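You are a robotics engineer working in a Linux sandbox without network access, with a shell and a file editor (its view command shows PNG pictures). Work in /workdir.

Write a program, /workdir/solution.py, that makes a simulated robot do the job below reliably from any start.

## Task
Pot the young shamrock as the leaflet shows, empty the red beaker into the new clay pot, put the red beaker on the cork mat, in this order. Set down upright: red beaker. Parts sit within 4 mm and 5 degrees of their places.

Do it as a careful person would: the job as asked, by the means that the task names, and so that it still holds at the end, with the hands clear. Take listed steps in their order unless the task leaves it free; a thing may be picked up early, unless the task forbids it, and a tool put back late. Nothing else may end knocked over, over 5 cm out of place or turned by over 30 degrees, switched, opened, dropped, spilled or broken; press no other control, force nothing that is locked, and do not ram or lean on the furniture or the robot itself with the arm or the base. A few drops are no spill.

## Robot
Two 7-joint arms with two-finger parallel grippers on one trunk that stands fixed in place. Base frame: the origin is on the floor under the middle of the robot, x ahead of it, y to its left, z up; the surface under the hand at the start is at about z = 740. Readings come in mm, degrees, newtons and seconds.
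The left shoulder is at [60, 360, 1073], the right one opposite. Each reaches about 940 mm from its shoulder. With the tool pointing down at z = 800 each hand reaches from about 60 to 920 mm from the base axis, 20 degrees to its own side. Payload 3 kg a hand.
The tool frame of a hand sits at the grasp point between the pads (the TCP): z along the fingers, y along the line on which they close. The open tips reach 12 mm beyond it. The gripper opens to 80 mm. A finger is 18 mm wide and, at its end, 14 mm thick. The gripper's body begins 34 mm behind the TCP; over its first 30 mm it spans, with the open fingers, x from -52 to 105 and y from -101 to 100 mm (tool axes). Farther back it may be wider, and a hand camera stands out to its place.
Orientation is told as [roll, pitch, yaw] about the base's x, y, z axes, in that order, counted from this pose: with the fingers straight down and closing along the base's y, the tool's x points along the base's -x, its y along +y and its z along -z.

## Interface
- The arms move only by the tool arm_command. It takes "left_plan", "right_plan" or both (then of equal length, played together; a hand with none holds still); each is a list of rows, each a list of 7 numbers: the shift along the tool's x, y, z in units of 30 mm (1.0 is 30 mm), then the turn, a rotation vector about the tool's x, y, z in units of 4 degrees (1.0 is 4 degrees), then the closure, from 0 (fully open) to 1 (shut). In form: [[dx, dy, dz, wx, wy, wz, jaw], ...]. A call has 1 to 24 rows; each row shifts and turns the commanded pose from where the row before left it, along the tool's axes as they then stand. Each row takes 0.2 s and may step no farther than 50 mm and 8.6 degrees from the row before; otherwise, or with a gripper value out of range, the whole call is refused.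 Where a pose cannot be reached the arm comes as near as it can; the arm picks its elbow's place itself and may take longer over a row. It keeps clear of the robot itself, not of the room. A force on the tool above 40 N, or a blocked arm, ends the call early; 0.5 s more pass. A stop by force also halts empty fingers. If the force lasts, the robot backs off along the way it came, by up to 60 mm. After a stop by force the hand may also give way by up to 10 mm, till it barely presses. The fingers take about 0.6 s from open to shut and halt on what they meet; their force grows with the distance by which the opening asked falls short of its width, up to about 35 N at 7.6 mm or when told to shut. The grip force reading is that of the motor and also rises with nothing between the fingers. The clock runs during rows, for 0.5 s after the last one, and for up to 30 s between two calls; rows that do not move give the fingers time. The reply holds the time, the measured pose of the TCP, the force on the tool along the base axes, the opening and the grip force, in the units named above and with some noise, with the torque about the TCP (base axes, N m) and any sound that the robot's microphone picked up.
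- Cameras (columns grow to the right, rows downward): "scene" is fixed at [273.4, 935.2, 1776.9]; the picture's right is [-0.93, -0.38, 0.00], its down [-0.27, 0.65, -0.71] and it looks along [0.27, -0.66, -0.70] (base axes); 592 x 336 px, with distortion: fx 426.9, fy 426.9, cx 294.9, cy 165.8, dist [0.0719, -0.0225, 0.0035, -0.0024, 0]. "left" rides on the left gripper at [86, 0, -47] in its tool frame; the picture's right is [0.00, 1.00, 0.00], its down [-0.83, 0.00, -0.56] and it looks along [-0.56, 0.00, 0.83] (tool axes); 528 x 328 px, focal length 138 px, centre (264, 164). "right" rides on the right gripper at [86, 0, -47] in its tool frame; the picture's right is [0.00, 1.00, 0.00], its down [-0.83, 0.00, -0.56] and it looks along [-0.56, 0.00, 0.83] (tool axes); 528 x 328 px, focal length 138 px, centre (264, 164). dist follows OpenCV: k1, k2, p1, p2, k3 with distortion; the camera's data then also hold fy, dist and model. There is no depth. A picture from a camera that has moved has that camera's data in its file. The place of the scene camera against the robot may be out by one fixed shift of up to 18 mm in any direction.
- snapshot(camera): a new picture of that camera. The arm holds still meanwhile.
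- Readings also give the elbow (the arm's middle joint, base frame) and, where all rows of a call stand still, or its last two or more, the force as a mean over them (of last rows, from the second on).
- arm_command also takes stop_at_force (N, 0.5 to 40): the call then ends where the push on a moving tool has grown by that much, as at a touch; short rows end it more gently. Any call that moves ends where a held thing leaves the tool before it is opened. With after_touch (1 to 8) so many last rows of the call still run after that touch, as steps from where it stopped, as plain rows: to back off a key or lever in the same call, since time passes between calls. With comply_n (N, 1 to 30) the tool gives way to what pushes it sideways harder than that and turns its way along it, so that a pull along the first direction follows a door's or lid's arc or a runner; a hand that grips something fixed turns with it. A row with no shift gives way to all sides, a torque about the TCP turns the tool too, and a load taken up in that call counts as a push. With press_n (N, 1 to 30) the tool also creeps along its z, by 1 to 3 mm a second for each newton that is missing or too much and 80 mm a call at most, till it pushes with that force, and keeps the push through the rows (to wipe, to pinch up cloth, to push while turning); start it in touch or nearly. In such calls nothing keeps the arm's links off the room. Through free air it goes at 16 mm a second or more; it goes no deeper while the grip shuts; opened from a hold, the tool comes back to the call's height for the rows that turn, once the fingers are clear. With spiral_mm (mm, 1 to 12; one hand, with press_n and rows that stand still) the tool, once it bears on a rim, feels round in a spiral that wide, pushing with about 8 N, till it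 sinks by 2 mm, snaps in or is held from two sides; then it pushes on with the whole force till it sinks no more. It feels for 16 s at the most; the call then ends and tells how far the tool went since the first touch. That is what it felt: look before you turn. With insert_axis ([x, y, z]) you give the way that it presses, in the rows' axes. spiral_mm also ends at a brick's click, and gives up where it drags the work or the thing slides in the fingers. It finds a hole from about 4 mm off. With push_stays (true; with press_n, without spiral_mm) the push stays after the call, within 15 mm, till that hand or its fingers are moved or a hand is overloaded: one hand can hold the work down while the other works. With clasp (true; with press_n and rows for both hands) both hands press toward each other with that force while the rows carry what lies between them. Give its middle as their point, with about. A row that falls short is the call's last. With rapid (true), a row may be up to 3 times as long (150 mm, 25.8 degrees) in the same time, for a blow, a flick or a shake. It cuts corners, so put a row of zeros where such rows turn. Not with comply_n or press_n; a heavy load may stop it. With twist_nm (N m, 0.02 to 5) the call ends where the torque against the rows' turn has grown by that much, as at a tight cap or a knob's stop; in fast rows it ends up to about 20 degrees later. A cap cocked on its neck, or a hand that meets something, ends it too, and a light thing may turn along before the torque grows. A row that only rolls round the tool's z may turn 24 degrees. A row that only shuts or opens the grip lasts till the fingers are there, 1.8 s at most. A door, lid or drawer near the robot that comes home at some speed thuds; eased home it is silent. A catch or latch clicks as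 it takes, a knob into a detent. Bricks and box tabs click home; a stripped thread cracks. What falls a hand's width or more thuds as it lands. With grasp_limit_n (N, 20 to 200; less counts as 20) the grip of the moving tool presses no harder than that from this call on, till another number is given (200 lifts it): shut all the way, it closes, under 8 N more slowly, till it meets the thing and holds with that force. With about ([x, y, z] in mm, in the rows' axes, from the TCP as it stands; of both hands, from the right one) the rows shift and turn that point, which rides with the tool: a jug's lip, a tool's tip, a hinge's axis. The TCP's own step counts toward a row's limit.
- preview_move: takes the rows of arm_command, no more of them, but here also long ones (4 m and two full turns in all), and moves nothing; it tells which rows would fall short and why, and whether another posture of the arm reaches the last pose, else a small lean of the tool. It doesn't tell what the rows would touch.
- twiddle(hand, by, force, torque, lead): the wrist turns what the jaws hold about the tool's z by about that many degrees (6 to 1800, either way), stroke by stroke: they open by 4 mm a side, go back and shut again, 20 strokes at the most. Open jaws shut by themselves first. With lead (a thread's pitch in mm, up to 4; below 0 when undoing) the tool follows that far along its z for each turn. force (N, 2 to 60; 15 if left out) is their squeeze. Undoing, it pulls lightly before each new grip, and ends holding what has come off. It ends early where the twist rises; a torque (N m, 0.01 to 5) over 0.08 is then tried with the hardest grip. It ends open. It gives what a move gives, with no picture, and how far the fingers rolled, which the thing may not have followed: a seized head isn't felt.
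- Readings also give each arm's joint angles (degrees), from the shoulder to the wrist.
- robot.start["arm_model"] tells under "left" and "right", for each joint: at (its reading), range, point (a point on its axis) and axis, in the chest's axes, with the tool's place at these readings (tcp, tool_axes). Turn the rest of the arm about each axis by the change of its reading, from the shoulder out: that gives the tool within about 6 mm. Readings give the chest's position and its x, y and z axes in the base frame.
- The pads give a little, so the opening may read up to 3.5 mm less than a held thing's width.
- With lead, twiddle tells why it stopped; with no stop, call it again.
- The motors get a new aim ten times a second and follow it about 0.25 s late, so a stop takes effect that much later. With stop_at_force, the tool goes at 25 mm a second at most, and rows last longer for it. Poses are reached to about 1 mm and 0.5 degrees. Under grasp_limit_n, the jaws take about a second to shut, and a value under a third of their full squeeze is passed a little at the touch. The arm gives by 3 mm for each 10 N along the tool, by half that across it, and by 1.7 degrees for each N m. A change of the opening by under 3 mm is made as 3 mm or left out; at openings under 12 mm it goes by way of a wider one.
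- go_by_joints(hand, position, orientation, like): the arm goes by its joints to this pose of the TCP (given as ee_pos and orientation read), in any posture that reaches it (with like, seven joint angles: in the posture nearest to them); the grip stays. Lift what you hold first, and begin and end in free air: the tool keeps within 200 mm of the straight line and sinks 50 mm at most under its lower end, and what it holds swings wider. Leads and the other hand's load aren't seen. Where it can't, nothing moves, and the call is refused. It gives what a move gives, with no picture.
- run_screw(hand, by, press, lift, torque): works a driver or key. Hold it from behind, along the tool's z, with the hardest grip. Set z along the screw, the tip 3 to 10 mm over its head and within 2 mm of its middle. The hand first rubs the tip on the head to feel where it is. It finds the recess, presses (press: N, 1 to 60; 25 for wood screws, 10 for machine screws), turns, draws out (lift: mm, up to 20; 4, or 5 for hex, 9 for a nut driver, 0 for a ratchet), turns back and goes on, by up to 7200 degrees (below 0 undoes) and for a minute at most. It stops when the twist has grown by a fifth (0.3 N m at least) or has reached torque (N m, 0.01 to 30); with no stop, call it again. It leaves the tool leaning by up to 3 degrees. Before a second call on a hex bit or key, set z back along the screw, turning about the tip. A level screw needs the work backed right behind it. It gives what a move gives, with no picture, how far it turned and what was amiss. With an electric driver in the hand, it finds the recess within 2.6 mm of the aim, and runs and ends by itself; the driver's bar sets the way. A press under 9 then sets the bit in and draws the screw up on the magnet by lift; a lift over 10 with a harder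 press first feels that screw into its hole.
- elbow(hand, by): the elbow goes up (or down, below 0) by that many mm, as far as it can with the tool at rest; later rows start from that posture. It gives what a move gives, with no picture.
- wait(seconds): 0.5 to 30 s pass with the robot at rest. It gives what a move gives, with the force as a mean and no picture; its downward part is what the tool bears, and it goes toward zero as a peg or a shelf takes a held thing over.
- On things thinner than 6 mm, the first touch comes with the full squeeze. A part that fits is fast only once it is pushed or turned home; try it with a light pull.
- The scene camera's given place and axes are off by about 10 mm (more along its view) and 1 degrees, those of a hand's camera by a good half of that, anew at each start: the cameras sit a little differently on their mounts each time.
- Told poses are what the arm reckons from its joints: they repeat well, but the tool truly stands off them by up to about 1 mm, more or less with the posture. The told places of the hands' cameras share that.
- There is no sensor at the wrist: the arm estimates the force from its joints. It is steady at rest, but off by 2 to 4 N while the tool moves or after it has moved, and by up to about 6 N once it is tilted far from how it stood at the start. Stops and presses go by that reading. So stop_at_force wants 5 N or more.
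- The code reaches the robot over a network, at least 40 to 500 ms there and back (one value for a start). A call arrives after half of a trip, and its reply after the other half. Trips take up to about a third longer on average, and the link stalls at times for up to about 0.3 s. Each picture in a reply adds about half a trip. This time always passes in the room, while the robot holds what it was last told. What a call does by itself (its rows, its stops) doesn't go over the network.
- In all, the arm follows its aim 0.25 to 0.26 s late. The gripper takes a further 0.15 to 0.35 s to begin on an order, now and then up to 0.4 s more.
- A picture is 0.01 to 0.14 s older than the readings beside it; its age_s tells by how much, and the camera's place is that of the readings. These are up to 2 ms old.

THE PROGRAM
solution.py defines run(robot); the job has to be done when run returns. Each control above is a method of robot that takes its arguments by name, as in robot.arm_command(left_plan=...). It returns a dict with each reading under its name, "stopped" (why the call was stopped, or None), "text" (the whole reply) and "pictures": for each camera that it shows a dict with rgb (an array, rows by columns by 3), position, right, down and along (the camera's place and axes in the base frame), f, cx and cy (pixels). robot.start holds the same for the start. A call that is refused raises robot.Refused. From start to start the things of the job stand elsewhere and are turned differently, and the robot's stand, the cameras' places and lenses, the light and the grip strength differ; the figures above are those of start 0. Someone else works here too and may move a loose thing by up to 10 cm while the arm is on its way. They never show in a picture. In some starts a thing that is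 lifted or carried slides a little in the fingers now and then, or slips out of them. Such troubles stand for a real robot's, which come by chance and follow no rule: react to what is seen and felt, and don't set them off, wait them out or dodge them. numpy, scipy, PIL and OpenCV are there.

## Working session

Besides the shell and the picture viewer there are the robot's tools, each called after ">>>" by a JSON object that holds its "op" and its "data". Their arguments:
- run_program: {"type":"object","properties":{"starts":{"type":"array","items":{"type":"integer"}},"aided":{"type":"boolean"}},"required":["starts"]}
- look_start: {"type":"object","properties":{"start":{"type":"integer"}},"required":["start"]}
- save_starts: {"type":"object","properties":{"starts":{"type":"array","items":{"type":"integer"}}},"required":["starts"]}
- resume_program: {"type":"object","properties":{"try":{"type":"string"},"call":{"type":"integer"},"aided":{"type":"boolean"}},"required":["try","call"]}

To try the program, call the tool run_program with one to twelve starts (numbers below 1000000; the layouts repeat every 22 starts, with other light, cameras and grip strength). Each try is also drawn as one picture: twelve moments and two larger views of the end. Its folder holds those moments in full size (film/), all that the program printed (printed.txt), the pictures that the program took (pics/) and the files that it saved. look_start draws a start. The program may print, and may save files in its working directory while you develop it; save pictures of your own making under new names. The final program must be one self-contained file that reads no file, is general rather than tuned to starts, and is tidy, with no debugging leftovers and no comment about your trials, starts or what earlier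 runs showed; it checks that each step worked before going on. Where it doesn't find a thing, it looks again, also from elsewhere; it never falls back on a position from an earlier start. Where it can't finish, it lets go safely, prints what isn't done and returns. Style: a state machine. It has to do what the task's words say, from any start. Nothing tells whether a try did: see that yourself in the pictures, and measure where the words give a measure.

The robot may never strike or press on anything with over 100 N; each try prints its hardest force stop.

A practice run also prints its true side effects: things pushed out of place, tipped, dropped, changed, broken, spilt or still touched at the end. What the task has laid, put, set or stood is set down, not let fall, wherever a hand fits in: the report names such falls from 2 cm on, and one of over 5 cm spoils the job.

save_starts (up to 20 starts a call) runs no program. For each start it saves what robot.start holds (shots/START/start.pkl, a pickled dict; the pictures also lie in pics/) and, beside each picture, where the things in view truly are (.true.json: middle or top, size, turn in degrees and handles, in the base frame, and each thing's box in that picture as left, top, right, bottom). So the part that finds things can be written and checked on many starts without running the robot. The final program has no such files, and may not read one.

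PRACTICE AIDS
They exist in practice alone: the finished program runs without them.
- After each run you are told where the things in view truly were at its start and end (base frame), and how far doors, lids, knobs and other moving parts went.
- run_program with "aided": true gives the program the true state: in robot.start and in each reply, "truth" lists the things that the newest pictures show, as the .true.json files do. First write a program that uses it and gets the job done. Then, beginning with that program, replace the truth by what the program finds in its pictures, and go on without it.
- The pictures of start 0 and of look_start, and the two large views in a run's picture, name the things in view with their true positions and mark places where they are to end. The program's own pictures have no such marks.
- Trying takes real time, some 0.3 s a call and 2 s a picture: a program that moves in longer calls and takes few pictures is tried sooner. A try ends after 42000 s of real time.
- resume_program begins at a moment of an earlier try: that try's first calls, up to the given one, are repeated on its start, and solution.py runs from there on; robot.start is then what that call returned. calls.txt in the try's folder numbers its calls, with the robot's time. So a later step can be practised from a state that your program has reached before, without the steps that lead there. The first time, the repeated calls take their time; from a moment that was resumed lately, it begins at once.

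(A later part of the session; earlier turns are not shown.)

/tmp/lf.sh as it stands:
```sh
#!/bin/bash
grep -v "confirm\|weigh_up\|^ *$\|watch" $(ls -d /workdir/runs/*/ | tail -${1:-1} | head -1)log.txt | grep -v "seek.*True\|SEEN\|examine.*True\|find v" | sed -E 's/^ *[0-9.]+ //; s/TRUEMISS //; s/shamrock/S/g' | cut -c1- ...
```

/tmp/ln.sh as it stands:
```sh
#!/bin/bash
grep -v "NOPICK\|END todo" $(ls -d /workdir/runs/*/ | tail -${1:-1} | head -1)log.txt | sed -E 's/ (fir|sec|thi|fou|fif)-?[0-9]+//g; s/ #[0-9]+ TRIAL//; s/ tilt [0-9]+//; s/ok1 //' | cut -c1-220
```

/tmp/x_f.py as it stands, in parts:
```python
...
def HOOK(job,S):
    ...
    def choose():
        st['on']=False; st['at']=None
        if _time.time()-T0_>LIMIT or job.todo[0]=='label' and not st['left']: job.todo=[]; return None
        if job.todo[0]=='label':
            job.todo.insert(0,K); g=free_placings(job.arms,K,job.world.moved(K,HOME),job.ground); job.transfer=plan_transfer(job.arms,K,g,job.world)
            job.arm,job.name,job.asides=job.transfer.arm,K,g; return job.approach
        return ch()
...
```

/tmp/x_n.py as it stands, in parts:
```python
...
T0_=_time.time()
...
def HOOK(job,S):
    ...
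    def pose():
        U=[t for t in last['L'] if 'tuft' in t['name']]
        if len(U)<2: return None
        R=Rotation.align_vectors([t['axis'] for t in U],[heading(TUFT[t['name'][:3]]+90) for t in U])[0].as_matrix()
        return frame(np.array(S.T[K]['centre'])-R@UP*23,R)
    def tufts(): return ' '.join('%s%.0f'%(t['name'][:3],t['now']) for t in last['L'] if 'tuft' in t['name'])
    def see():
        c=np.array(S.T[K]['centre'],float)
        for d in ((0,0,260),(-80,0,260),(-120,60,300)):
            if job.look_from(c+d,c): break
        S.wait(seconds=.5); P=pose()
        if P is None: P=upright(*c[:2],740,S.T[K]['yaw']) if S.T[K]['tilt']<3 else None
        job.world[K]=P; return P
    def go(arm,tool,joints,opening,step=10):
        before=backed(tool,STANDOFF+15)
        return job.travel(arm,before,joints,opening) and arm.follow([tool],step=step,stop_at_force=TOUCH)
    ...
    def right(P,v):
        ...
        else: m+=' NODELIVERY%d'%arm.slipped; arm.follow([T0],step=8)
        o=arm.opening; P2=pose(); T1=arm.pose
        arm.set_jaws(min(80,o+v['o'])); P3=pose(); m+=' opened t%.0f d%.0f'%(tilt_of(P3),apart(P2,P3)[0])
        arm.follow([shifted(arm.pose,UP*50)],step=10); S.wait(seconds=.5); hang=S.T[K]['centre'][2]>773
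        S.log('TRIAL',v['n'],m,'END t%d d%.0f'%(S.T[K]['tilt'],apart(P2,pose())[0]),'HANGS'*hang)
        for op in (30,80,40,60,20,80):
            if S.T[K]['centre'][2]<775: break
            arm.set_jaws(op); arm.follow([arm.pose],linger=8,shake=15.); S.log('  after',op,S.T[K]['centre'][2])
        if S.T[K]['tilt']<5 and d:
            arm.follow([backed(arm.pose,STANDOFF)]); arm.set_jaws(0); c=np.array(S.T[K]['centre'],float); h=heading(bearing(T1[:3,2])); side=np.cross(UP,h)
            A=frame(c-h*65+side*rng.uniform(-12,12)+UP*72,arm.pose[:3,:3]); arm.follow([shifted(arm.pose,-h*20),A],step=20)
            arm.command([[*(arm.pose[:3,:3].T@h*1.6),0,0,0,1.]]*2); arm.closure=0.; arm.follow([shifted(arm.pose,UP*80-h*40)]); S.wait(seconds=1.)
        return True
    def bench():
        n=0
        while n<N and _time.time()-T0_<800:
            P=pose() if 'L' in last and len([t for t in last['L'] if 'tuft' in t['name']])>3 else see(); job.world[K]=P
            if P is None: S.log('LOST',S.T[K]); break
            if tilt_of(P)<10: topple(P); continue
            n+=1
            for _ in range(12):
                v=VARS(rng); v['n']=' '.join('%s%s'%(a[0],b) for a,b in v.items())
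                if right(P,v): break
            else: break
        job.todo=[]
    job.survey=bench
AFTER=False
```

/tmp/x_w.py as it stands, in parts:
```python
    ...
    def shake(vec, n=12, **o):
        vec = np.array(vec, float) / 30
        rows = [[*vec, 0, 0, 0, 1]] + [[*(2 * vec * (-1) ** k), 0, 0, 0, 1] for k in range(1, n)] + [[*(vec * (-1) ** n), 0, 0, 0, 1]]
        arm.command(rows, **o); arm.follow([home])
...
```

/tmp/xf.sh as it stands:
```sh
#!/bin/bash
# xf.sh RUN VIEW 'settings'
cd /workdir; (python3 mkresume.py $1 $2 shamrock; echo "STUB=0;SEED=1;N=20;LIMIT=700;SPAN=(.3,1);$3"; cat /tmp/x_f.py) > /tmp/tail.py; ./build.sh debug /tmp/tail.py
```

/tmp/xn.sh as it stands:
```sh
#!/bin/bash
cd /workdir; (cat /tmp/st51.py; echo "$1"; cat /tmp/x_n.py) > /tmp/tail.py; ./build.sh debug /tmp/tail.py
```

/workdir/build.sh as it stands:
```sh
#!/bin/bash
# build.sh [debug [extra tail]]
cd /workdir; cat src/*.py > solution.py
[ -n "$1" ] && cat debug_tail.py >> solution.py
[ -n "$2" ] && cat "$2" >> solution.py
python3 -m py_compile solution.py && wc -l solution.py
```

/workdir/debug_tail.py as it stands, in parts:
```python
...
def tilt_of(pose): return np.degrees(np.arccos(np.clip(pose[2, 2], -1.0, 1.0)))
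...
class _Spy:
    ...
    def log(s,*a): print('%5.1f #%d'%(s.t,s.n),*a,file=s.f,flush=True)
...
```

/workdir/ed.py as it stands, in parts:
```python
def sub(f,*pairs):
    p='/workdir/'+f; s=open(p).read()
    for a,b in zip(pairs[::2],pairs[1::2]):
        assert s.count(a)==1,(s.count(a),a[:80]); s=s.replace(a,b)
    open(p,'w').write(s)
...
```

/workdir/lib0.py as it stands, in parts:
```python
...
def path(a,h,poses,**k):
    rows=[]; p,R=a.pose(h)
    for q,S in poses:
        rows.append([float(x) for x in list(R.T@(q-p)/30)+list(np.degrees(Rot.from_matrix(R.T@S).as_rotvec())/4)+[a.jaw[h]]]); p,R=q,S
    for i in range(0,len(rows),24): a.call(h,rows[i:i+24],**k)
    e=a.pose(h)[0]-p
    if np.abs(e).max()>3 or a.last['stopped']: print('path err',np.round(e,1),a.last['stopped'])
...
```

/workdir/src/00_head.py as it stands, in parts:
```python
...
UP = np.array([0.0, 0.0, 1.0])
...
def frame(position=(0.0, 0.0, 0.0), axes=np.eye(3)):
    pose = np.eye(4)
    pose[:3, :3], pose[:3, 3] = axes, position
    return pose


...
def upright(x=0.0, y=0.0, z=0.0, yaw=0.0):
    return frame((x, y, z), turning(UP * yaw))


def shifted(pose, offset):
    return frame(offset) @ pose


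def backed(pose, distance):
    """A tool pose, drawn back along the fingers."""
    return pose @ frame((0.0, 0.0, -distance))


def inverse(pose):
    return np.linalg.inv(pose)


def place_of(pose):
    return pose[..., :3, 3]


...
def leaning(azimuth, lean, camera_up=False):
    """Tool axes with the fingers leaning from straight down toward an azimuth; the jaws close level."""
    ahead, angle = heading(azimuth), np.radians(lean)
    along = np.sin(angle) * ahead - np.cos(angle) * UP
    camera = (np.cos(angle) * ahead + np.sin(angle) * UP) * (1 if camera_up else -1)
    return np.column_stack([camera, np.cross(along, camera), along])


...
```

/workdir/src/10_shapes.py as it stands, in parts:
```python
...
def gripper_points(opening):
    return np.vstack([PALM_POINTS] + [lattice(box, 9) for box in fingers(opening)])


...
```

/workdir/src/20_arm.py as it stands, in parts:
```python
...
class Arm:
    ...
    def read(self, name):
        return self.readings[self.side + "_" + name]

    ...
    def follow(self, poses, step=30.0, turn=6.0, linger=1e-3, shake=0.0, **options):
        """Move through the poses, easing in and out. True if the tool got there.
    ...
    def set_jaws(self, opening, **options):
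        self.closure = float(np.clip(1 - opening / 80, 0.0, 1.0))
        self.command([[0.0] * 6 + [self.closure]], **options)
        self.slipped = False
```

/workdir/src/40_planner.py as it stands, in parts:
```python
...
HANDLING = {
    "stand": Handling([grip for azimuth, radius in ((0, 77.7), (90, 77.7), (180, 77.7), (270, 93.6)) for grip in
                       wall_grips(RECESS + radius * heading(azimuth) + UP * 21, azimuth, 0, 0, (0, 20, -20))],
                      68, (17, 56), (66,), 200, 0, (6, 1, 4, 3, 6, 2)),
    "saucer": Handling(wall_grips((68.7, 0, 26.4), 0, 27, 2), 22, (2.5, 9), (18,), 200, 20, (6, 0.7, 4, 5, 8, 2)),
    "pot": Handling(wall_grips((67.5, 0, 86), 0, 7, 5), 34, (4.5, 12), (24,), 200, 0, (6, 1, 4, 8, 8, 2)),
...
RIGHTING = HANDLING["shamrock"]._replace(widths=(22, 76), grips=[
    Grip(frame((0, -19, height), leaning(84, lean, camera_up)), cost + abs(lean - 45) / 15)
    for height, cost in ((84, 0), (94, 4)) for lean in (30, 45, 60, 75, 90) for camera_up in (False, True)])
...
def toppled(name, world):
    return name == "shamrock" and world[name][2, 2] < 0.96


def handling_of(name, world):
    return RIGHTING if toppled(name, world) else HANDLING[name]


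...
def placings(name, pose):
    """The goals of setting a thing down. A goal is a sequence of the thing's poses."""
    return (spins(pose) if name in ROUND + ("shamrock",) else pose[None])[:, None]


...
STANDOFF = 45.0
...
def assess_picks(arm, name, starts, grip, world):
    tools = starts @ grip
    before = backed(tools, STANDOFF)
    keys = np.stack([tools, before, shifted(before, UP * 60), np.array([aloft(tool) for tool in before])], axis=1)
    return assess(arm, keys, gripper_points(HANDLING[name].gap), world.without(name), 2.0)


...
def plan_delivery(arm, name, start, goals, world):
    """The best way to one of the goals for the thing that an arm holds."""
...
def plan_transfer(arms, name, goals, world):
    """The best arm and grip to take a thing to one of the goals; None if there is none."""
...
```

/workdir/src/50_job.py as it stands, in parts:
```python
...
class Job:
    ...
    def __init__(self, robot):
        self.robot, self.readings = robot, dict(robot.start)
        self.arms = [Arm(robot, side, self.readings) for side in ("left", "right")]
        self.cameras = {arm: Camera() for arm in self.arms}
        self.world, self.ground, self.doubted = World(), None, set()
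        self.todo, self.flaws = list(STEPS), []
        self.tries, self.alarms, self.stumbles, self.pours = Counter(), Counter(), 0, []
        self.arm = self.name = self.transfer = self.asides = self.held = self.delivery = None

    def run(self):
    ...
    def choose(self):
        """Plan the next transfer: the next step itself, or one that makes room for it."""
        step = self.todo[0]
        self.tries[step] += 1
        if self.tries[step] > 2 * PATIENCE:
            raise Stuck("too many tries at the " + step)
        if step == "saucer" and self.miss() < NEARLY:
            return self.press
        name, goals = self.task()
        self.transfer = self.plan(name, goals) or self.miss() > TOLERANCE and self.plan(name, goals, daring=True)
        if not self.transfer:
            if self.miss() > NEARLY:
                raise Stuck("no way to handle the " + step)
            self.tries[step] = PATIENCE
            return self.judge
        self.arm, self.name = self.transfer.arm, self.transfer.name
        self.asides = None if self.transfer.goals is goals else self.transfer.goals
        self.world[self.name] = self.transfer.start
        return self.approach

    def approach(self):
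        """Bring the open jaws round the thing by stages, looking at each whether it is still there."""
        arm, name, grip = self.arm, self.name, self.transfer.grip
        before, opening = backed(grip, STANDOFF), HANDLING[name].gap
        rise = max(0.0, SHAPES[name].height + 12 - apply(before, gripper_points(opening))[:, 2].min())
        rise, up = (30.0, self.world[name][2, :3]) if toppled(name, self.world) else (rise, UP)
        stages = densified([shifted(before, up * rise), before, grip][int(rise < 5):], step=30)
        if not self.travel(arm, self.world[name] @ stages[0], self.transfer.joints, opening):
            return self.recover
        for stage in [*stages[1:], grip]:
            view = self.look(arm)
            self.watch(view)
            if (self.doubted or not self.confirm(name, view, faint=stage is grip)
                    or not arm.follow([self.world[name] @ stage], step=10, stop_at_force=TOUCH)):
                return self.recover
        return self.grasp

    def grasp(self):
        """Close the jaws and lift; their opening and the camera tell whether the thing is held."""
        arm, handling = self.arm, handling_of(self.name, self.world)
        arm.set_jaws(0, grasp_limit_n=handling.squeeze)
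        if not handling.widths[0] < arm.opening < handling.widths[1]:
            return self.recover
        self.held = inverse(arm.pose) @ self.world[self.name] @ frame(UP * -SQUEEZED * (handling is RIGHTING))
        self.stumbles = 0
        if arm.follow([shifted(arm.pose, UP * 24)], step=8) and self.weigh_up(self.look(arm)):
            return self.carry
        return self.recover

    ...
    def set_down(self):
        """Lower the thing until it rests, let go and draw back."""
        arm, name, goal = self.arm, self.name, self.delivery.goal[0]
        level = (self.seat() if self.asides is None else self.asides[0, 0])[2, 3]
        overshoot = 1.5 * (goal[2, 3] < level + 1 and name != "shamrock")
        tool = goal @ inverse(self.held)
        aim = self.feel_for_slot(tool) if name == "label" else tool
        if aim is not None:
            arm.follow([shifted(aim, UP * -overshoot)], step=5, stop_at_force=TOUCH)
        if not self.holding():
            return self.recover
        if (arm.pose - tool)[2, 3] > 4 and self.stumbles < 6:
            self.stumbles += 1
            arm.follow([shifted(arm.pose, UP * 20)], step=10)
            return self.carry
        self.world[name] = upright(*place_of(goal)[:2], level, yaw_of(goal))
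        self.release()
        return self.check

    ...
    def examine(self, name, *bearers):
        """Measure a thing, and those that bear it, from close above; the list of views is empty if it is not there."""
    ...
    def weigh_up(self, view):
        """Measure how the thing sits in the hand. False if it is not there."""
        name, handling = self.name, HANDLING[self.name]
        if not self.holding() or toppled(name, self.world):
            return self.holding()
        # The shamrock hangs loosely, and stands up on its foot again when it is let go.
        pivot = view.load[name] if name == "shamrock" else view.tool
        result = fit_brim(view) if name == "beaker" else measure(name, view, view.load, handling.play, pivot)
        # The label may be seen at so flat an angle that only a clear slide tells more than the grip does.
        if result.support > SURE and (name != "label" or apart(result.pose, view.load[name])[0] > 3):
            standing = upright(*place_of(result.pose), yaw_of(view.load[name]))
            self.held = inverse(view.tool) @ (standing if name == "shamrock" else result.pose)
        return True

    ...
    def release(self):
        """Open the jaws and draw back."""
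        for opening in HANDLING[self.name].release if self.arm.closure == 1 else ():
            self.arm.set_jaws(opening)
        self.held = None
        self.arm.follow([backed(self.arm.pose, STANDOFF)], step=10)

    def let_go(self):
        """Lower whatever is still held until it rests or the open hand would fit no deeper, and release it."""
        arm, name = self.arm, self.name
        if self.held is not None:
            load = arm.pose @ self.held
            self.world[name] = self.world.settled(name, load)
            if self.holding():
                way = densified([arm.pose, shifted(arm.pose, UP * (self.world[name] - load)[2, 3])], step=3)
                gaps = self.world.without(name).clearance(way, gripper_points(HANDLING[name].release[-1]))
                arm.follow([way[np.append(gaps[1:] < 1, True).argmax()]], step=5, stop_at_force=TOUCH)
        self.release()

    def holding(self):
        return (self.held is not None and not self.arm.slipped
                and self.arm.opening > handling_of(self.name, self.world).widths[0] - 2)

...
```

>>> {"op": "resume_program", "data": {"try": "156_start1051", "call": 118, "aided": true}}

```text
start 1051: the program ran to its end; ended at 513 s after 122 calls; force stops 0; side effects: none; picture: runs/164_start1051/film.png
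truly, at the start (base frame, mm): wooden pot stand middle [769.0, -23.0, 750.0], turned -91.0 degrees; yellow name label middle [627.0, -185.0, 769.0], turned -111.0 degrees; glazed saucer middle [648.0, 228.0, 753.0], turned -1.0 degrees; new clay pot middle [867.0, 312.0, 783.0], turned 82.0 degrees; drainage disc middle [642.0, 467.0, 746.0], turned -122.0 degrees; coir disc middle [774.0, 154.0, 747.0], turned -65.0 degrees; young shamrock middle [823.0, -156.0, 763.0], turned -2.0 degrees; red beaker middle [572.0, -20.0, 810.0], turned -14.0 degrees; cork mat top [729.0, -318.0, 745.0], turned 124.0 degrees; third young leaf tuft middle [799.0, -148.0, 838.0], turned to 0.0 degrees (shut -45.0, open 60.0); fourth young leaf tuft middle [807.0, -177.0, 836.0], turned to 0.0 degrees (shut -45.0, open 60.0); second young leaf tuft middle [824.0, -128.0, 834.0], turned to 0.0 degrees (shut -45.0, open 60.0); fifth young leaf tuft middle [838.0, -179.0, 834.0], turned to 0.0 degrees (shut -45.0, open 60.0); first young leaf tuft middle [852.0, -149.0, 830.0], turned to 0.0 degrees (shut -45.0, open 60.0); little label block middle [627.0, -185.0, 750.0], turned -111.0 degrees; cork mat middle [729.0, -318.0, 743.0], turned 124.0 degrees
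truly, at the end (base frame, mm): wooden pot stand middle [769.0, -23.0, 750.0], turned -91.0 degrees; yellow name label middle [627.0, -185.0, 769.0], turned -111.0 degrees; glazed saucer middle [784.0, -22.0, 759.0], turned -33.0 degrees; new clay pot middle [784.0, -22.0, 795.0], turned 68.0 degrees; drainage disc middle [783.0, -21.0, 765.0], turned -164.0 degrees; coir disc middle [784.0, -22.0, 777.0], turned -67.0 degrees; young shamrock middle [729.0, 270.0, 768.0], turned 50.0 degrees; red beaker middle [572.0, -20.0, 810.0], turned -14.0 degrees; cork mat top [729.0, -318.0, 745.0], turned 124.0 degrees
truly, parts that move: third young leaf tuft turns from -45 (shut) to 60 (open) degrees: 0 at the start, -29.6 to 1.2 on the way, -0.5 at the end; fourth young leaf tuft turns from -45 (shut) to 60 (open) degrees: 0 at the start, -15.7 to 1.2 on the way, -13.7 at the end; second young leaf tuft turns from -45 (shut) to 60 (open) degrees: 0 at the start, -22.1 to 0.1 on the way, -3.4 at the end; fifth young leaf tuft turns from -45 (shut) to 60 (open) degrees: 0 at the start, -35.6 to 1.1 on the way, -2.6 at the end; first young leaf tuft turns from -45 (shut) to 60 (open) degrees: 0 at the start, -10.2 to 0.7 on the way, -2.7 at the end
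```

```bash
/tmp/ln.sh
```

```text
 45.7 l60 r19 h84 s-6 o10 l0 roll 111 short1 push10 o40.5 up o40.5 turned o40.5 (5 -3 -4|4 5) down z739 t5 opened t3 d2 END t0 d3 
 85.9 l45 r14 h84 s-6 o14 l0 roll 224 short1 push13 o38.2 up o38.2 turned o38.2 (-2 -3 -3|-2 2) down z740 t3 opened t0 d3 END t0 d3 
134.0 l45 r19 h84 s-6 o14 l0 roll 64 short2 push0 o66.8 up o66.5 turned o66.1 (0 -2 13|-1 1) down z751 t2 opened t9 d20 END t0 d22 
190.4 l45 r14 h84 s-6 o10 l0 roll 6 short0 push3 o51.9 up o51.1 turned o49.5 (0 3 7|7 -5) down z741 t9 opened t14 d11 END t14 d51 HANGS
193.0 #120   after 30 768.0
```

```bash
cd /workdir && cp /tmp/x_n.py /tmp/x_n_rel.py && python3 - <<'E'
s=open('/tmp/x_n.py').read()
a=s.index("    def bench():"); b=s.index("    job.survey=bench")
s=s[:a]+'''    def stand(P,v):
        job.world[K]=P; up=v['lean']>70; grip=upright(yaw=v['roll']+90)@frame((0,-v['r'],v['h']),leaning(84,v['lean'],up))
        for arm in job.arms:
            c,j=assess_picks(arm,K,P[None],grip,job.world)
            if np.isfinite(c[0]): break
        else: return None
        go(arm,P@grip,j[0],80,10); arm.set_jaws(0,grasp_limit_n=20); T=arm.pose; m='o%.0f %s'%(arm.opening,tufts())
        arm.follow([shifted(T,UP*12)],step=8); spot=np.array([680,320,740.])-place_of(P); arm.follow([shifted(arm.pose,spot*(1,1,0)),shifted(T,spot*(1,1,0))],step=15)
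        for op in v['rel']: arm.set_jaws(op if op>20 else min(80,arm.opening+op))
        m+=' | '+tufts(); arm.follow([backed(arm.pose,STANDOFF)],step=10); hang=S.T[K]['centre'][2]>770; m+=' HANGS'*hang
        for _ in range(4):
            arm.set_jaws(0); m+=' shut%.0f'%arm.opening; o=arm.opening; arm.set_jaws(80)
            if o<10: break
            arm.follow([arm.pose],linger=8,shake=15.); m+=' z%.0f'%S.T[K]['centre'][2]
        S.log('TRIAL',v['n'],m.replace('fir','a').replace('sec','b').replace('thi','c').replace('fou','d').replace('fif','e'),'END t%d z%.0f'%(S.T[K]['tilt'],S.T[K]['centre'][2])); return True
    def turn(P,yaw):
        goals=upright(680,320 if P[1,3]>0 else 180,740,yaw)[None,None] if yaw is not None else placings(K,upright(680,180,740)); job.world[K]=P
        t=plan_transfer(job.arms,K,goals,job.world); arm=t.arm
        go(arm,P@t.grip,t.joints,80); arm.set_jaws(0,grasp_limit_n=20); held=inverse(arm.pose)@P
        arm.follow([shifted(arm.pose,UP*24)],step=12); d=plan_delivery(arm,K,arm.pose@held,goals,job.world); arm.follow(np.concatenate([d.path,d.goal])@inverse(held))
        arm.set_jaws(44); arm.set_jaws(80); arm.follow([backed(arm.pose,STANDOFF)])
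    def bench():
        n=0
        while n<N and _time.time()-T0_<800:
            P=pose() if 'L' in last and len([t for t in last['L'] if 'tuft' in t['name']])>3 else see(); job.world[K]=P
            if P is None: break
            if tilt_of(P)>10:
                if not any(right(P,dict(lean=l,r=19,h=84,skew=-6,o=10,n='RIGHT')) for l in (45,60,75,30,90)): break
                continue
            if P[1,3]<0: turn(P,None); continue
            n+=1
            for _ in range(3):
                v=VARS(rng); v['n']=' '.join('%s%s'%(a[0],b) for a,b in v.items())
                if stand(P,v): break
            else: turn(P,YAW)
        job.todo=[]
'''+s[b:]
s=s.replace("        if S.T[K]['tilt']<5 and d:","        if 0:")
open('/tmp/x_n.py','w').write(s)
E
/tmp/xn.sh 'YAW=-110;FAST=0;SEED=7;N=40;VARS=lambda g:dict(roll=6,lean=g.choice([30,45,60,75]),r=19,h=g.choice([88,94]),rel=g.choice([(10,),(44,80),(80,)]))'
```

```text
2112 solution.py
```

>>> {"op": "resume_program", "data": {"try": "156_start1051", "call": 118, "aided": true}}

```text
start 1051: the program ran to its end; ended at 1067 s after 399 calls; force stops 0; side effects: none; picture: runs/165_start1051/film.png
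truly, at the start (base frame, mm): wooden pot stand middle [769.0, -23.0, 750.0], turned -91.0 degrees; yellow name label middle [627.0, -185.0, 769.0], turned -111.0 degrees; glazed saucer middle [648.0, 228.0, 753.0], turned -1.0 degrees; new clay pot middle [867.0, 312.0, 783.0], turned 82.0 degrees; drainage disc middle [642.0, 467.0, 746.0], turned -122.0 degrees; coir disc middle [774.0, 154.0, 747.0], turned -65.0 degrees; young shamrock middle [823.0, -156.0, 763.0], turned -2.0 degrees; red beaker middle [572.0, -20.0, 810.0], turned -14.0 degrees; cork mat top [729.0, -318.0, 745.0], turned 124.0 degrees; third young leaf tuft middle [799.0, -148.0, 838.0], turned to 0.0 degrees (shut -45.0, open 60.0); fourth young leaf tuft middle [807.0, -177.0, 836.0], turned to 0.0 degrees (shut -45.0, open 60.0); second young leaf tuft middle [824.0, -128.0, 834.0], turned to 0.0 degrees (shut -45.0, open 60.0); fifth young leaf tuft middle [838.0, -179.0, 834.0], turned to 0.0 degrees (shut -45.0, open 60.0); first young leaf tuft middle [852.0, -149.0, 830.0], turned to 0.0 degrees (shut -45.0, open 60.0); little label block middle [627.0, -185.0, 750.0], turned -111.0 degrees; cork mat middle [729.0, -318.0, 743.0], turned 124.0 degrees
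truly, at the end (base frame, mm): wooden pot stand middle [769.0, -23.0, 750.0], turned -91.0 degrees; yellow name label middle [627.0, -185.0, 769.0], turned -111.0 degrees; glazed saucer middle [784.0, -22.0, 759.0], turned -33.0 degrees; new clay pot middle [784.0, -22.0, 795.0], turned 68.0 degrees; drainage disc middle [783.0, -21.0, 765.0], turned -164.0 degrees; coir disc middle [784.0, -22.0, 777.0], turned -67.0 degrees; young shamrock middle [683.0, 319.0, 763.0], turned -107.0 degrees; red beaker middle [572.0, -20.0, 810.0], turned -14.0 degrees; cork mat top [729.0, -318.0, 745.0], turned 124.0 degrees; fourth young leaf tuft middle [668.0, 340.0, 836.0], turned to -0.7 degrees (shut -45.0, open 60.0); fifth young leaf tuft middle [657.0, 311.0, 834.0], turned to 0.1 degrees (shut -45.0, open 60.0); third young leaf tuft middle [697.0, 341.0, 838.0], turned to 0.1 degrees (shut -45.0, open 60.0); first young leaf tuft middle [682.0, 290.0, 830.0], turned to 0.4 degrees (shut -45.0, open 60.0); second young leaf tuft middle [709.0, 312.0, 834.0], turned to -0.6 degrees (shut -45.0, open 60.0)
truly, parts that move: third young leaf tuft turns from -45 (shut) to 60 (open) degrees: 0 at the start, -29.8 to 1.3 on the way, 0.1 at the end; fourth young leaf tuft turns from -45 (shut) to 60 (open) degrees: 0 at the start, -21.6 to 1.2 on the way, -0.7 at the end; second young leaf tuft turns from -45 (shut) to 60 (open) degrees: 0 at the start, -29.6 to 0.9 on the way, -0.6 at the end; fifth young leaf tuft turns from -45 (shut) to 60 (open) degrees: 0 at the start, -45 to 2.9 on the way, 0.1 at the end; first young leaf tuft turns from -45 (shut) to 60 (open) degrees: 0 at the start, -9.6 to 14.5 on the way, 0.4 at the end
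```

```bash
/tmp/ln.sh
```

```text
 35.8 r6 l30 r19 h88 r(80,) o38 a0 e-31 b-18 d-0 c0 | a0 e-2 b-1 c0 d-0 shut0 END t0 z763
 50.4 r6 l30 r19 h94 r(80,) o35 a-2 e-34 b-19 d-0 c0 | b-1 a1 e-3 c0 d1 shut0 END t0 z763
 51.4 #37 travel FAILED 
 57.0 r6 l30 r19 h88 r(10,) o0 e-1 b-1 c0 a1 d1 | c0 b-1 e-1 d1 a1 shut0 END t0 z763
 68.5 r6 l30 r19 h94 r(44, 80) o35 a-2 e-34 b-19 c0 d0 | a-1 b-1 e-0 c0 d1 shut0 END t0 z763
 97.3 r6 l30 r19 h88 r(10,) o34 e-31 a6 b-24 d0 c0 | e-24 a10 b-22 d0 c0 HANGS shut21 z795 shut44 z796 shut45 z772 shut0 END t80 z767
120.9 RIGHT l1 roll 292 short1 push1 o57.4 up o57.3 turned o57.1 (6 -3 6|-8 -1) down z741 t8 opened t1 d22 END t0 d23 
156.6 r6 l30 r19 h88 r(80,) o40 a-0 e-27 b-18 d-0 c-0 | a1 e-1 b-0 c-0 d-0 shut0 END t0 z763
174.5 r6 l75 r19 h94 r(44, 80) o36 a-2 e-34 b-19 d-2 c-0 | a0 b-1 e-35 c-0 d-2 shut0 END t0 z763
196.1 r6 l75 r19 h94 r(44, 80) o35 a-2 e-34 b-20 d-1 c0 | a-0 b-1 e-35 c0 d-2 shut0 END t0 z763
444.6 r6 l30 r19 h88 r(44, 80) o0 d0 e0 c0 a0 b-0 | d0 e0 c0 a0 b-0 shut0 END t0 z763
```

```bash
cd /workdir
python3 - <<'E'
import sys; sys.path.insert(0,'/workdir')
from ed import *
J='src/50_job.py'
sub(J,'''        self.arm = self.name = self.transfer = self.asides = self.held = self.delivery = None
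''','''        self.arm = self.name = self.transfer = self.handling = self.asides = self.held = self.delivery = None
''')
sub(J,'''        self.world[self.name] = self.transfer.start
''','''        self.world[self.name], self.handling = self.transfer.start, handling_of(self.name, self.world)
''')
sub(J,'''        before, opening = backed(grip, STANDOFF), HANDLING[name].gap
''','''        before, opening = backed(grip, STANDOFF), self.handling.gap
''')
sub(J,'''        rise, up = (30.0, self.world[name][2, :3]) if toppled(name, self.world) else (rise, UP)
''','''        rise, up = (30.0, self.world[name][2, :3]) if self.handling is RIGHTING else (rise, UP)
''')
sub(J,'''        arm, handling = self.arm, handling_of(self.name, self.world)
''','''        arm, handling = self.arm, self.handling
''')
sub(J,'''        if (arm.pose - tool)[2, 3] > 4 and self.stumbles < 6:
''','''        if (arm.pose - tool)[2, 3] > (12 if self.handling is RIGHTING else 4) and self.stumbles < 6:
''')
sub(J,'''        name, handling = self.name, HANDLING[self.name]
        if not self.holding() or toppled(name, self.world):
''','''        name, handling = self.name, self.handling
        if not self.holding() or handling is RIGHTING:
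''')
sub(J,'''        """Open the jaws and draw back."""
        for opening in HANDLING[self.name].release if self.arm.closure == 1 else ():
            self.arm.set_jaws(opening)
        self.held = None
        self.arm.follow([backed(self.arm.pose, STANDOFF)], step=10)
''','''        """Open the jaws and draw back. Leaves that are wedged on a finger keep the jaws apart, and are shaken off."""
        arm, gripped = self.arm, self.arm.closure == 1
        for opening in self.handling.release if gripped else ():
            arm.set_jaws(opening)
        self.held = None
        arm.follow([backed(arm.pose, STANDOFF)], step=10)
        for _ in range(8 if gripped and self.handling is RIGHTING else 0):
            arm.set_jaws(0)
            wedged = arm.opening > 10
            arm.set_jaws(80)
            if not wedged:
                break
            arm.follow([arm.pose], linger=8, shake=15.0)
''')
sub(J,'''gripper_points(HANDLING[name].release[-1]))
                arm.follow([way''','''gripper_points(self.handling.release[-1]))
                arm.follow([way''')
sub(J,'''        return (self.held is not None and not self.arm.slipped
                and self.arm.opening > handling_of(self.name, self.world).widths[0] - 2)''','''        return self.held is not None and not self.arm.slipped and self.arm.opening > self.handling.widths[0] - 2''')
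sub('src/40_planner.py','''cost + abs(lean - 45) / 15)''','''cost + abs(lean - 40) / 12)''')
s=open('/tmp/x_f.py').read()
s=s.replace("job.arm,job.name,job.asides=job.transfer.arm,K,g;","job.arm,job.name,job.asides,job.handling=job.transfer.arm,K,g,HANDLING[K];")
open('/tmp/x_f.py','w').write(s)
E
grep -n "HANDLING" src/50_job.py; sed -n 1,40p show.py | cut -c1-220
```

```text
# show.py run  v1:name[,name] v2:... -> tmp/a.png
import sys,glob,pickle; sys.path.insert(0,'/workdir')
for m in sorted(glob.glob('/workdir/src/*.py')): exec(open(m).read())
from tools import up,save,sheet
tilt_of=lambda p:np.degrees(np.arccos(np.clip(p[2,2],-1,1)))
def vload(run,i):
    d=pickle.load(open(sorted(glob.glob('/workdir/runs/%s*/v%03d.pkl'%(run,int(i))),key=len)[0],'rb')); c=Camera(); c.mount=d['mount']; c.white=d['white']
    T=d['told']; v=View(dict(rgb=d['rgb'],position=T[:3,3],right=T[:3,0],down=T[:3,1],along=T[:3,2],f=d['f'],cx=d['c'][0]+.5,cy=d['c'][1]+.5),c,d['tool'],d['opening'],World(d['load']))
    v.world=World(d['world']); v.world.update(v.load); v.truth=d['truth']; v.side=d['side']; return v
def overlay(v,W,names,k=2,crop=None):
    im=up(np.clip((v.rgb/255)**.75*255,0,255).astype(np.uint8),k).copy(); allu=[]
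    for n in names:
        X,u,N=v.outline(n,W[n],W if n not in v.load else v.load); s,ok=v.edges(n,u,N,1.5); allu.append(v.project(apply(W[n],SHAPES[n].skin)))
        for p,o,t in zip(u,ok,s): cv2.circle(im,tuple(np.rint((p+.5)*k-.5).astype(int).tolist()),0 if k<3 else 1,(0,255,0) if o and abs(t)<.9 else (255,0,255),-1)
    if crop and allu:
        c=np.clip(np.median(allu[0],axis=0),crop,(528-crop,328-crop)).astype(int); im=im[(c[1]-crop)*k:(c[1]+crop)*k,(c[0]-crop)*k:(c[0]+crop)*k]
    return np.ascontiguousarray(im[::-1,::-1])
ALIAS={k[:4]:k for k in SHAPES}
if __name__=='__main__':
    ims=[]; k=1; crop=None; cols=3
    for a in sys.argv[1:]:
        if a.startswith('k='): k=int(a[2:])
        elif a.startswith('crop='): crop=int(a[5:])
        elif a.startswith('cols='): cols=int(a[5:])
        elif '_' in a: run=a
        else:
            i,_,n=a.partition(':'); v=vload(run,i); ims.append(overlay(v,v.world,[ALIAS[x] for x in n.split(',') if x],k,crop))
    save('/workdir/tmp/a.png',sheet(ims,min(cols,len(ims))))
```

```bash
cd /workdir && cat > /tmp/xf.sh <<'E'
#!/bin/bash
# xf.sh RUN 'settings'
cd /workdir; L=$(grep -n -m1 "== shamrock" runs/$1/log.txt); n=${L%%:*}; V=$(head -$n runs/$1/log.txt | grep -o " v[0-9]* " | tail -1 | tr -dc 0-9); echo "$L"
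(python3 mkresume.py $1 $V shamrock; echo "STUB=0;SEED=1;N=20;LIMIT=650;SPAN=(.3,1);$2"; cat /tmp/x_f.py) > /tmp/tail.py; ./build.sh debug /tmp/tail.py
E
cat > /tmp/lf.sh <<'E'
#!/bin/bash
grep -v "confirm\|weigh_up\|^ *$\|watch\|survey\|REL\|carry -> rec\|thud" $(ls -d /workdir/runs/*/ | tail -${1:-1} | head -1)log.txt | grep -v "seek.*True\|SEEN\|examine.*True\|find v" | sed -E 's/^ *[0-9.]+ //; s/TRUEMISS //; s/shamrock/S/g; s/ intool.*//; s/\(.s cpu\)//; s/arm_command //; s/array//; s/ tcp .*//; s/stopped in row.*\): //' | cut -c1-120
E
/tmp/xf.sh 156_start1044 'STUB=1;SPAN=(.55,1)'
```

```text
98:425.7 #193 choose == shamrock: shamrock right grip0 cost3  (0s cpu)
2053 solution.py
```

>>> {"op": "resume_program", "data": {"try": "156_start1044", "call": 193, "aided": true}}

```text
start 1044: the program ran to its end; ended at 692 s after 178 calls; force stops 0; side effects: none; picture: runs/166_start1044/film.png
truly, at the start (base frame, mm): wooden pot stand middle [811.0, -81.0, 750.0], turned -161.0 degrees; yellow name label middle [648.0, -86.0, 769.0], turned -95.0 degrees; glazed saucer middle [614.0, 257.0, 753.0], turned -95.0 degrees; new clay pot middle [815.0, 276.0, 783.0], turned 168.0 degrees; drainage disc middle [599.0, 392.0, 746.0], turned 75.0 degrees; coir disc middle [842.0, 442.0, 747.0], turned 24.0 degrees; young shamrock middle [781.0, -320.0, 763.0], turned 138.0 degrees; red beaker middle [557.0, -79.0, 810.0], turned -76.0 degrees; cork mat top [616.0, -222.0, 745.0], turned -95.0 degrees; cork mat middle [616.0, -222.0, 743.0], turned -95.0 degrees; first young leaf tuft middle [755.0, -307.0, 830.0], turned to 0.0 degrees (shut -45.0, open 60.0); little label block middle [648.0, -86.0, 750.0], turned -95.0 degrees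; second young leaf tuft middle [763.0, -341.0, 834.0], turned to 0.0 degrees (shut -45.0, open 60.0); fifth young leaf tuft middle [785.0, -293.0, 834.0], turned to 0.0 degrees (shut -45.0, open 60.0)
truly, at the end (base frame, mm): wooden pot stand middle [811.0, -81.0, 750.0], turned -161.0 degrees; yellow name label middle [648.0, -86.0, 769.0], turned -95.0 degrees; glazed saucer middle [818.0, -97.0, 759.0], turned -153.0 degrees; new clay pot middle [817.0, -96.0, 795.0], turned 68.0 degrees; young shamrock middle [812.0, -245.0, 768.0], turned -42.0 degrees; red beaker middle [601.0, 401.0, 810.0], turned -39.0 degrees; cork mat top [616.0, -222.0, 745.0], turned -95.0 degrees
truly, parts that move: first young leaf tuft turns from -45 (shut) to 60 (open) degrees: 0 at the start, -11.5 to 0 on the way, -11.5 at the end; second young leaf tuft turns from -45 (shut) to 60 (open) degrees: 0 at the start, -16.9 to 0 on the way, -3.8 at the end; fifth young leaf tuft turns from -45 (shut) to 60 (open) degrees: 0 at the start, -32.4 to 0 on the way, -0.7 at the end; fourth young leaf tuft turns from -45 (shut) to 60 (open) degrees: 0 at the start, -3.1 to 0 on the way, -3.1 at the end; third young leaf tuft turns from -45 (shut) to 60 (open) degrees: 0 at the start, -2.7 to 0 on the way, -2.7 at the end
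Stopped: no way to handle the shamrock
shamrock: not done
label: not done
soil: not done
beaker: not done
```

```bash
/tmp/lf.sh | head -90
```

```text
#0 choose == S: S right grip0 cost3  
#15 grasp open 35.0 -> carry
#18 SLIP f0.61 from z860 went 96 [812.0, -245.0, 768.0] (52.4,139.4) z725 tilt76
#34 STUB v8-10 (([ 793., -256.,  763.]), 'tilt 76 az 31') pot dist 149
#34 choose == S: beaker left grip0 cost3 ASIDE [560. 120. 740.] 
#56 grasp open 54.2 -> carry
#60    STOP the force on the tool changed by as much as was asked; the c
#66 set_down -> check goal z740 (-336.0,-83.6) z740 tilt0 
#71 choose == S: beaker left grip0 cost2 ASIDE [560. 200. 740.] 
#91 grasp open 54.2 -> carry
#95    STOP the force on the tool changed by as much as was asked; the c
#101 set_down -> check goal z740 (-416.6,-91.7) z740 tilt0 
#106 choose == S: beaker left grip0 cost2 ASIDE [580. 300. 740.] 
#126 grasp open 54.2 -> carry
#130    STOP the force on the tool changed by as much as was asked; the c
#131    MOVED beaker [580.0, 297.0, 810.0] [-13.   3.   0.] yaw 5.0 tilt 0
#132    MOVED beaker [567.0, 300.0, 810.0] [10.  0.  0.] yaw 2.0 tilt 0
#136 set_down -> check goal z740 (-516.6,-84.3) z740 tilt0 
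#141 choose == S: beaker left grip0 cost2 ASIDE [600. 400. 740.] 
#161 grasp open 54.5 -> carry
#165    STOP the force on the tool changed by as much as was asked; the c
#171 set_down -> check goal z740 (-619.3,-69.2) z740 tilt0 
#178 END todo ['S', 'label', 'soil', 'soil', 'beaker'] [] sauc (-1.4,1.4) z746 tilt0 pot (-0.8,0.1) z752 tilt0 drai (-0.
```

```bash
cd /workdir && ls && wc -l src/* && cat build.sh && ls tmp/bak157 && for f in src/*.py; do diff -q $f tmp/bak157/$(basename $f); done
```

```text
__pycache__
build.sh
bundle.py
carve.py
carve2.py
debug_tail.py
ed.py
ev.py
kin.py
lg.py
lg.sh
lib0.py
measure.py
mkresume.py
pics
runs
search.py
shots
show.py
showlog.py
showlog2.py
sm.sh
solution.py
src
start0
tmp
tools.py
xl.sh
xp.sh
xr.sh
xw.sh
  106 src/00_head.py
  137 src/10_shapes.py
  183 src/20_arm.py
  400 src/30_eyes.py
  442 src/40_planner.py
  595 src/50_job.py
 1863 total
#!/bin/bash
# build.sh [debug [extra tail]]
cd /workdir; cat src/*.py > solution.py
[ -n "$1" ] && cat debug_tail.py >> solution.py
[ -n "$2" ] && cat "$2" >> solution.py
python3 -m py_compile solution.py && wc -l solution.py
00_head.py
10_shapes.py
20_arm.py
30_eyes.py
40_planner.py
50_job.py
Files src/40_planner.py and tmp/bak157/40_planner.py differ
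Files src/50_job.py and tmp/bak157/50_job.py differ
```

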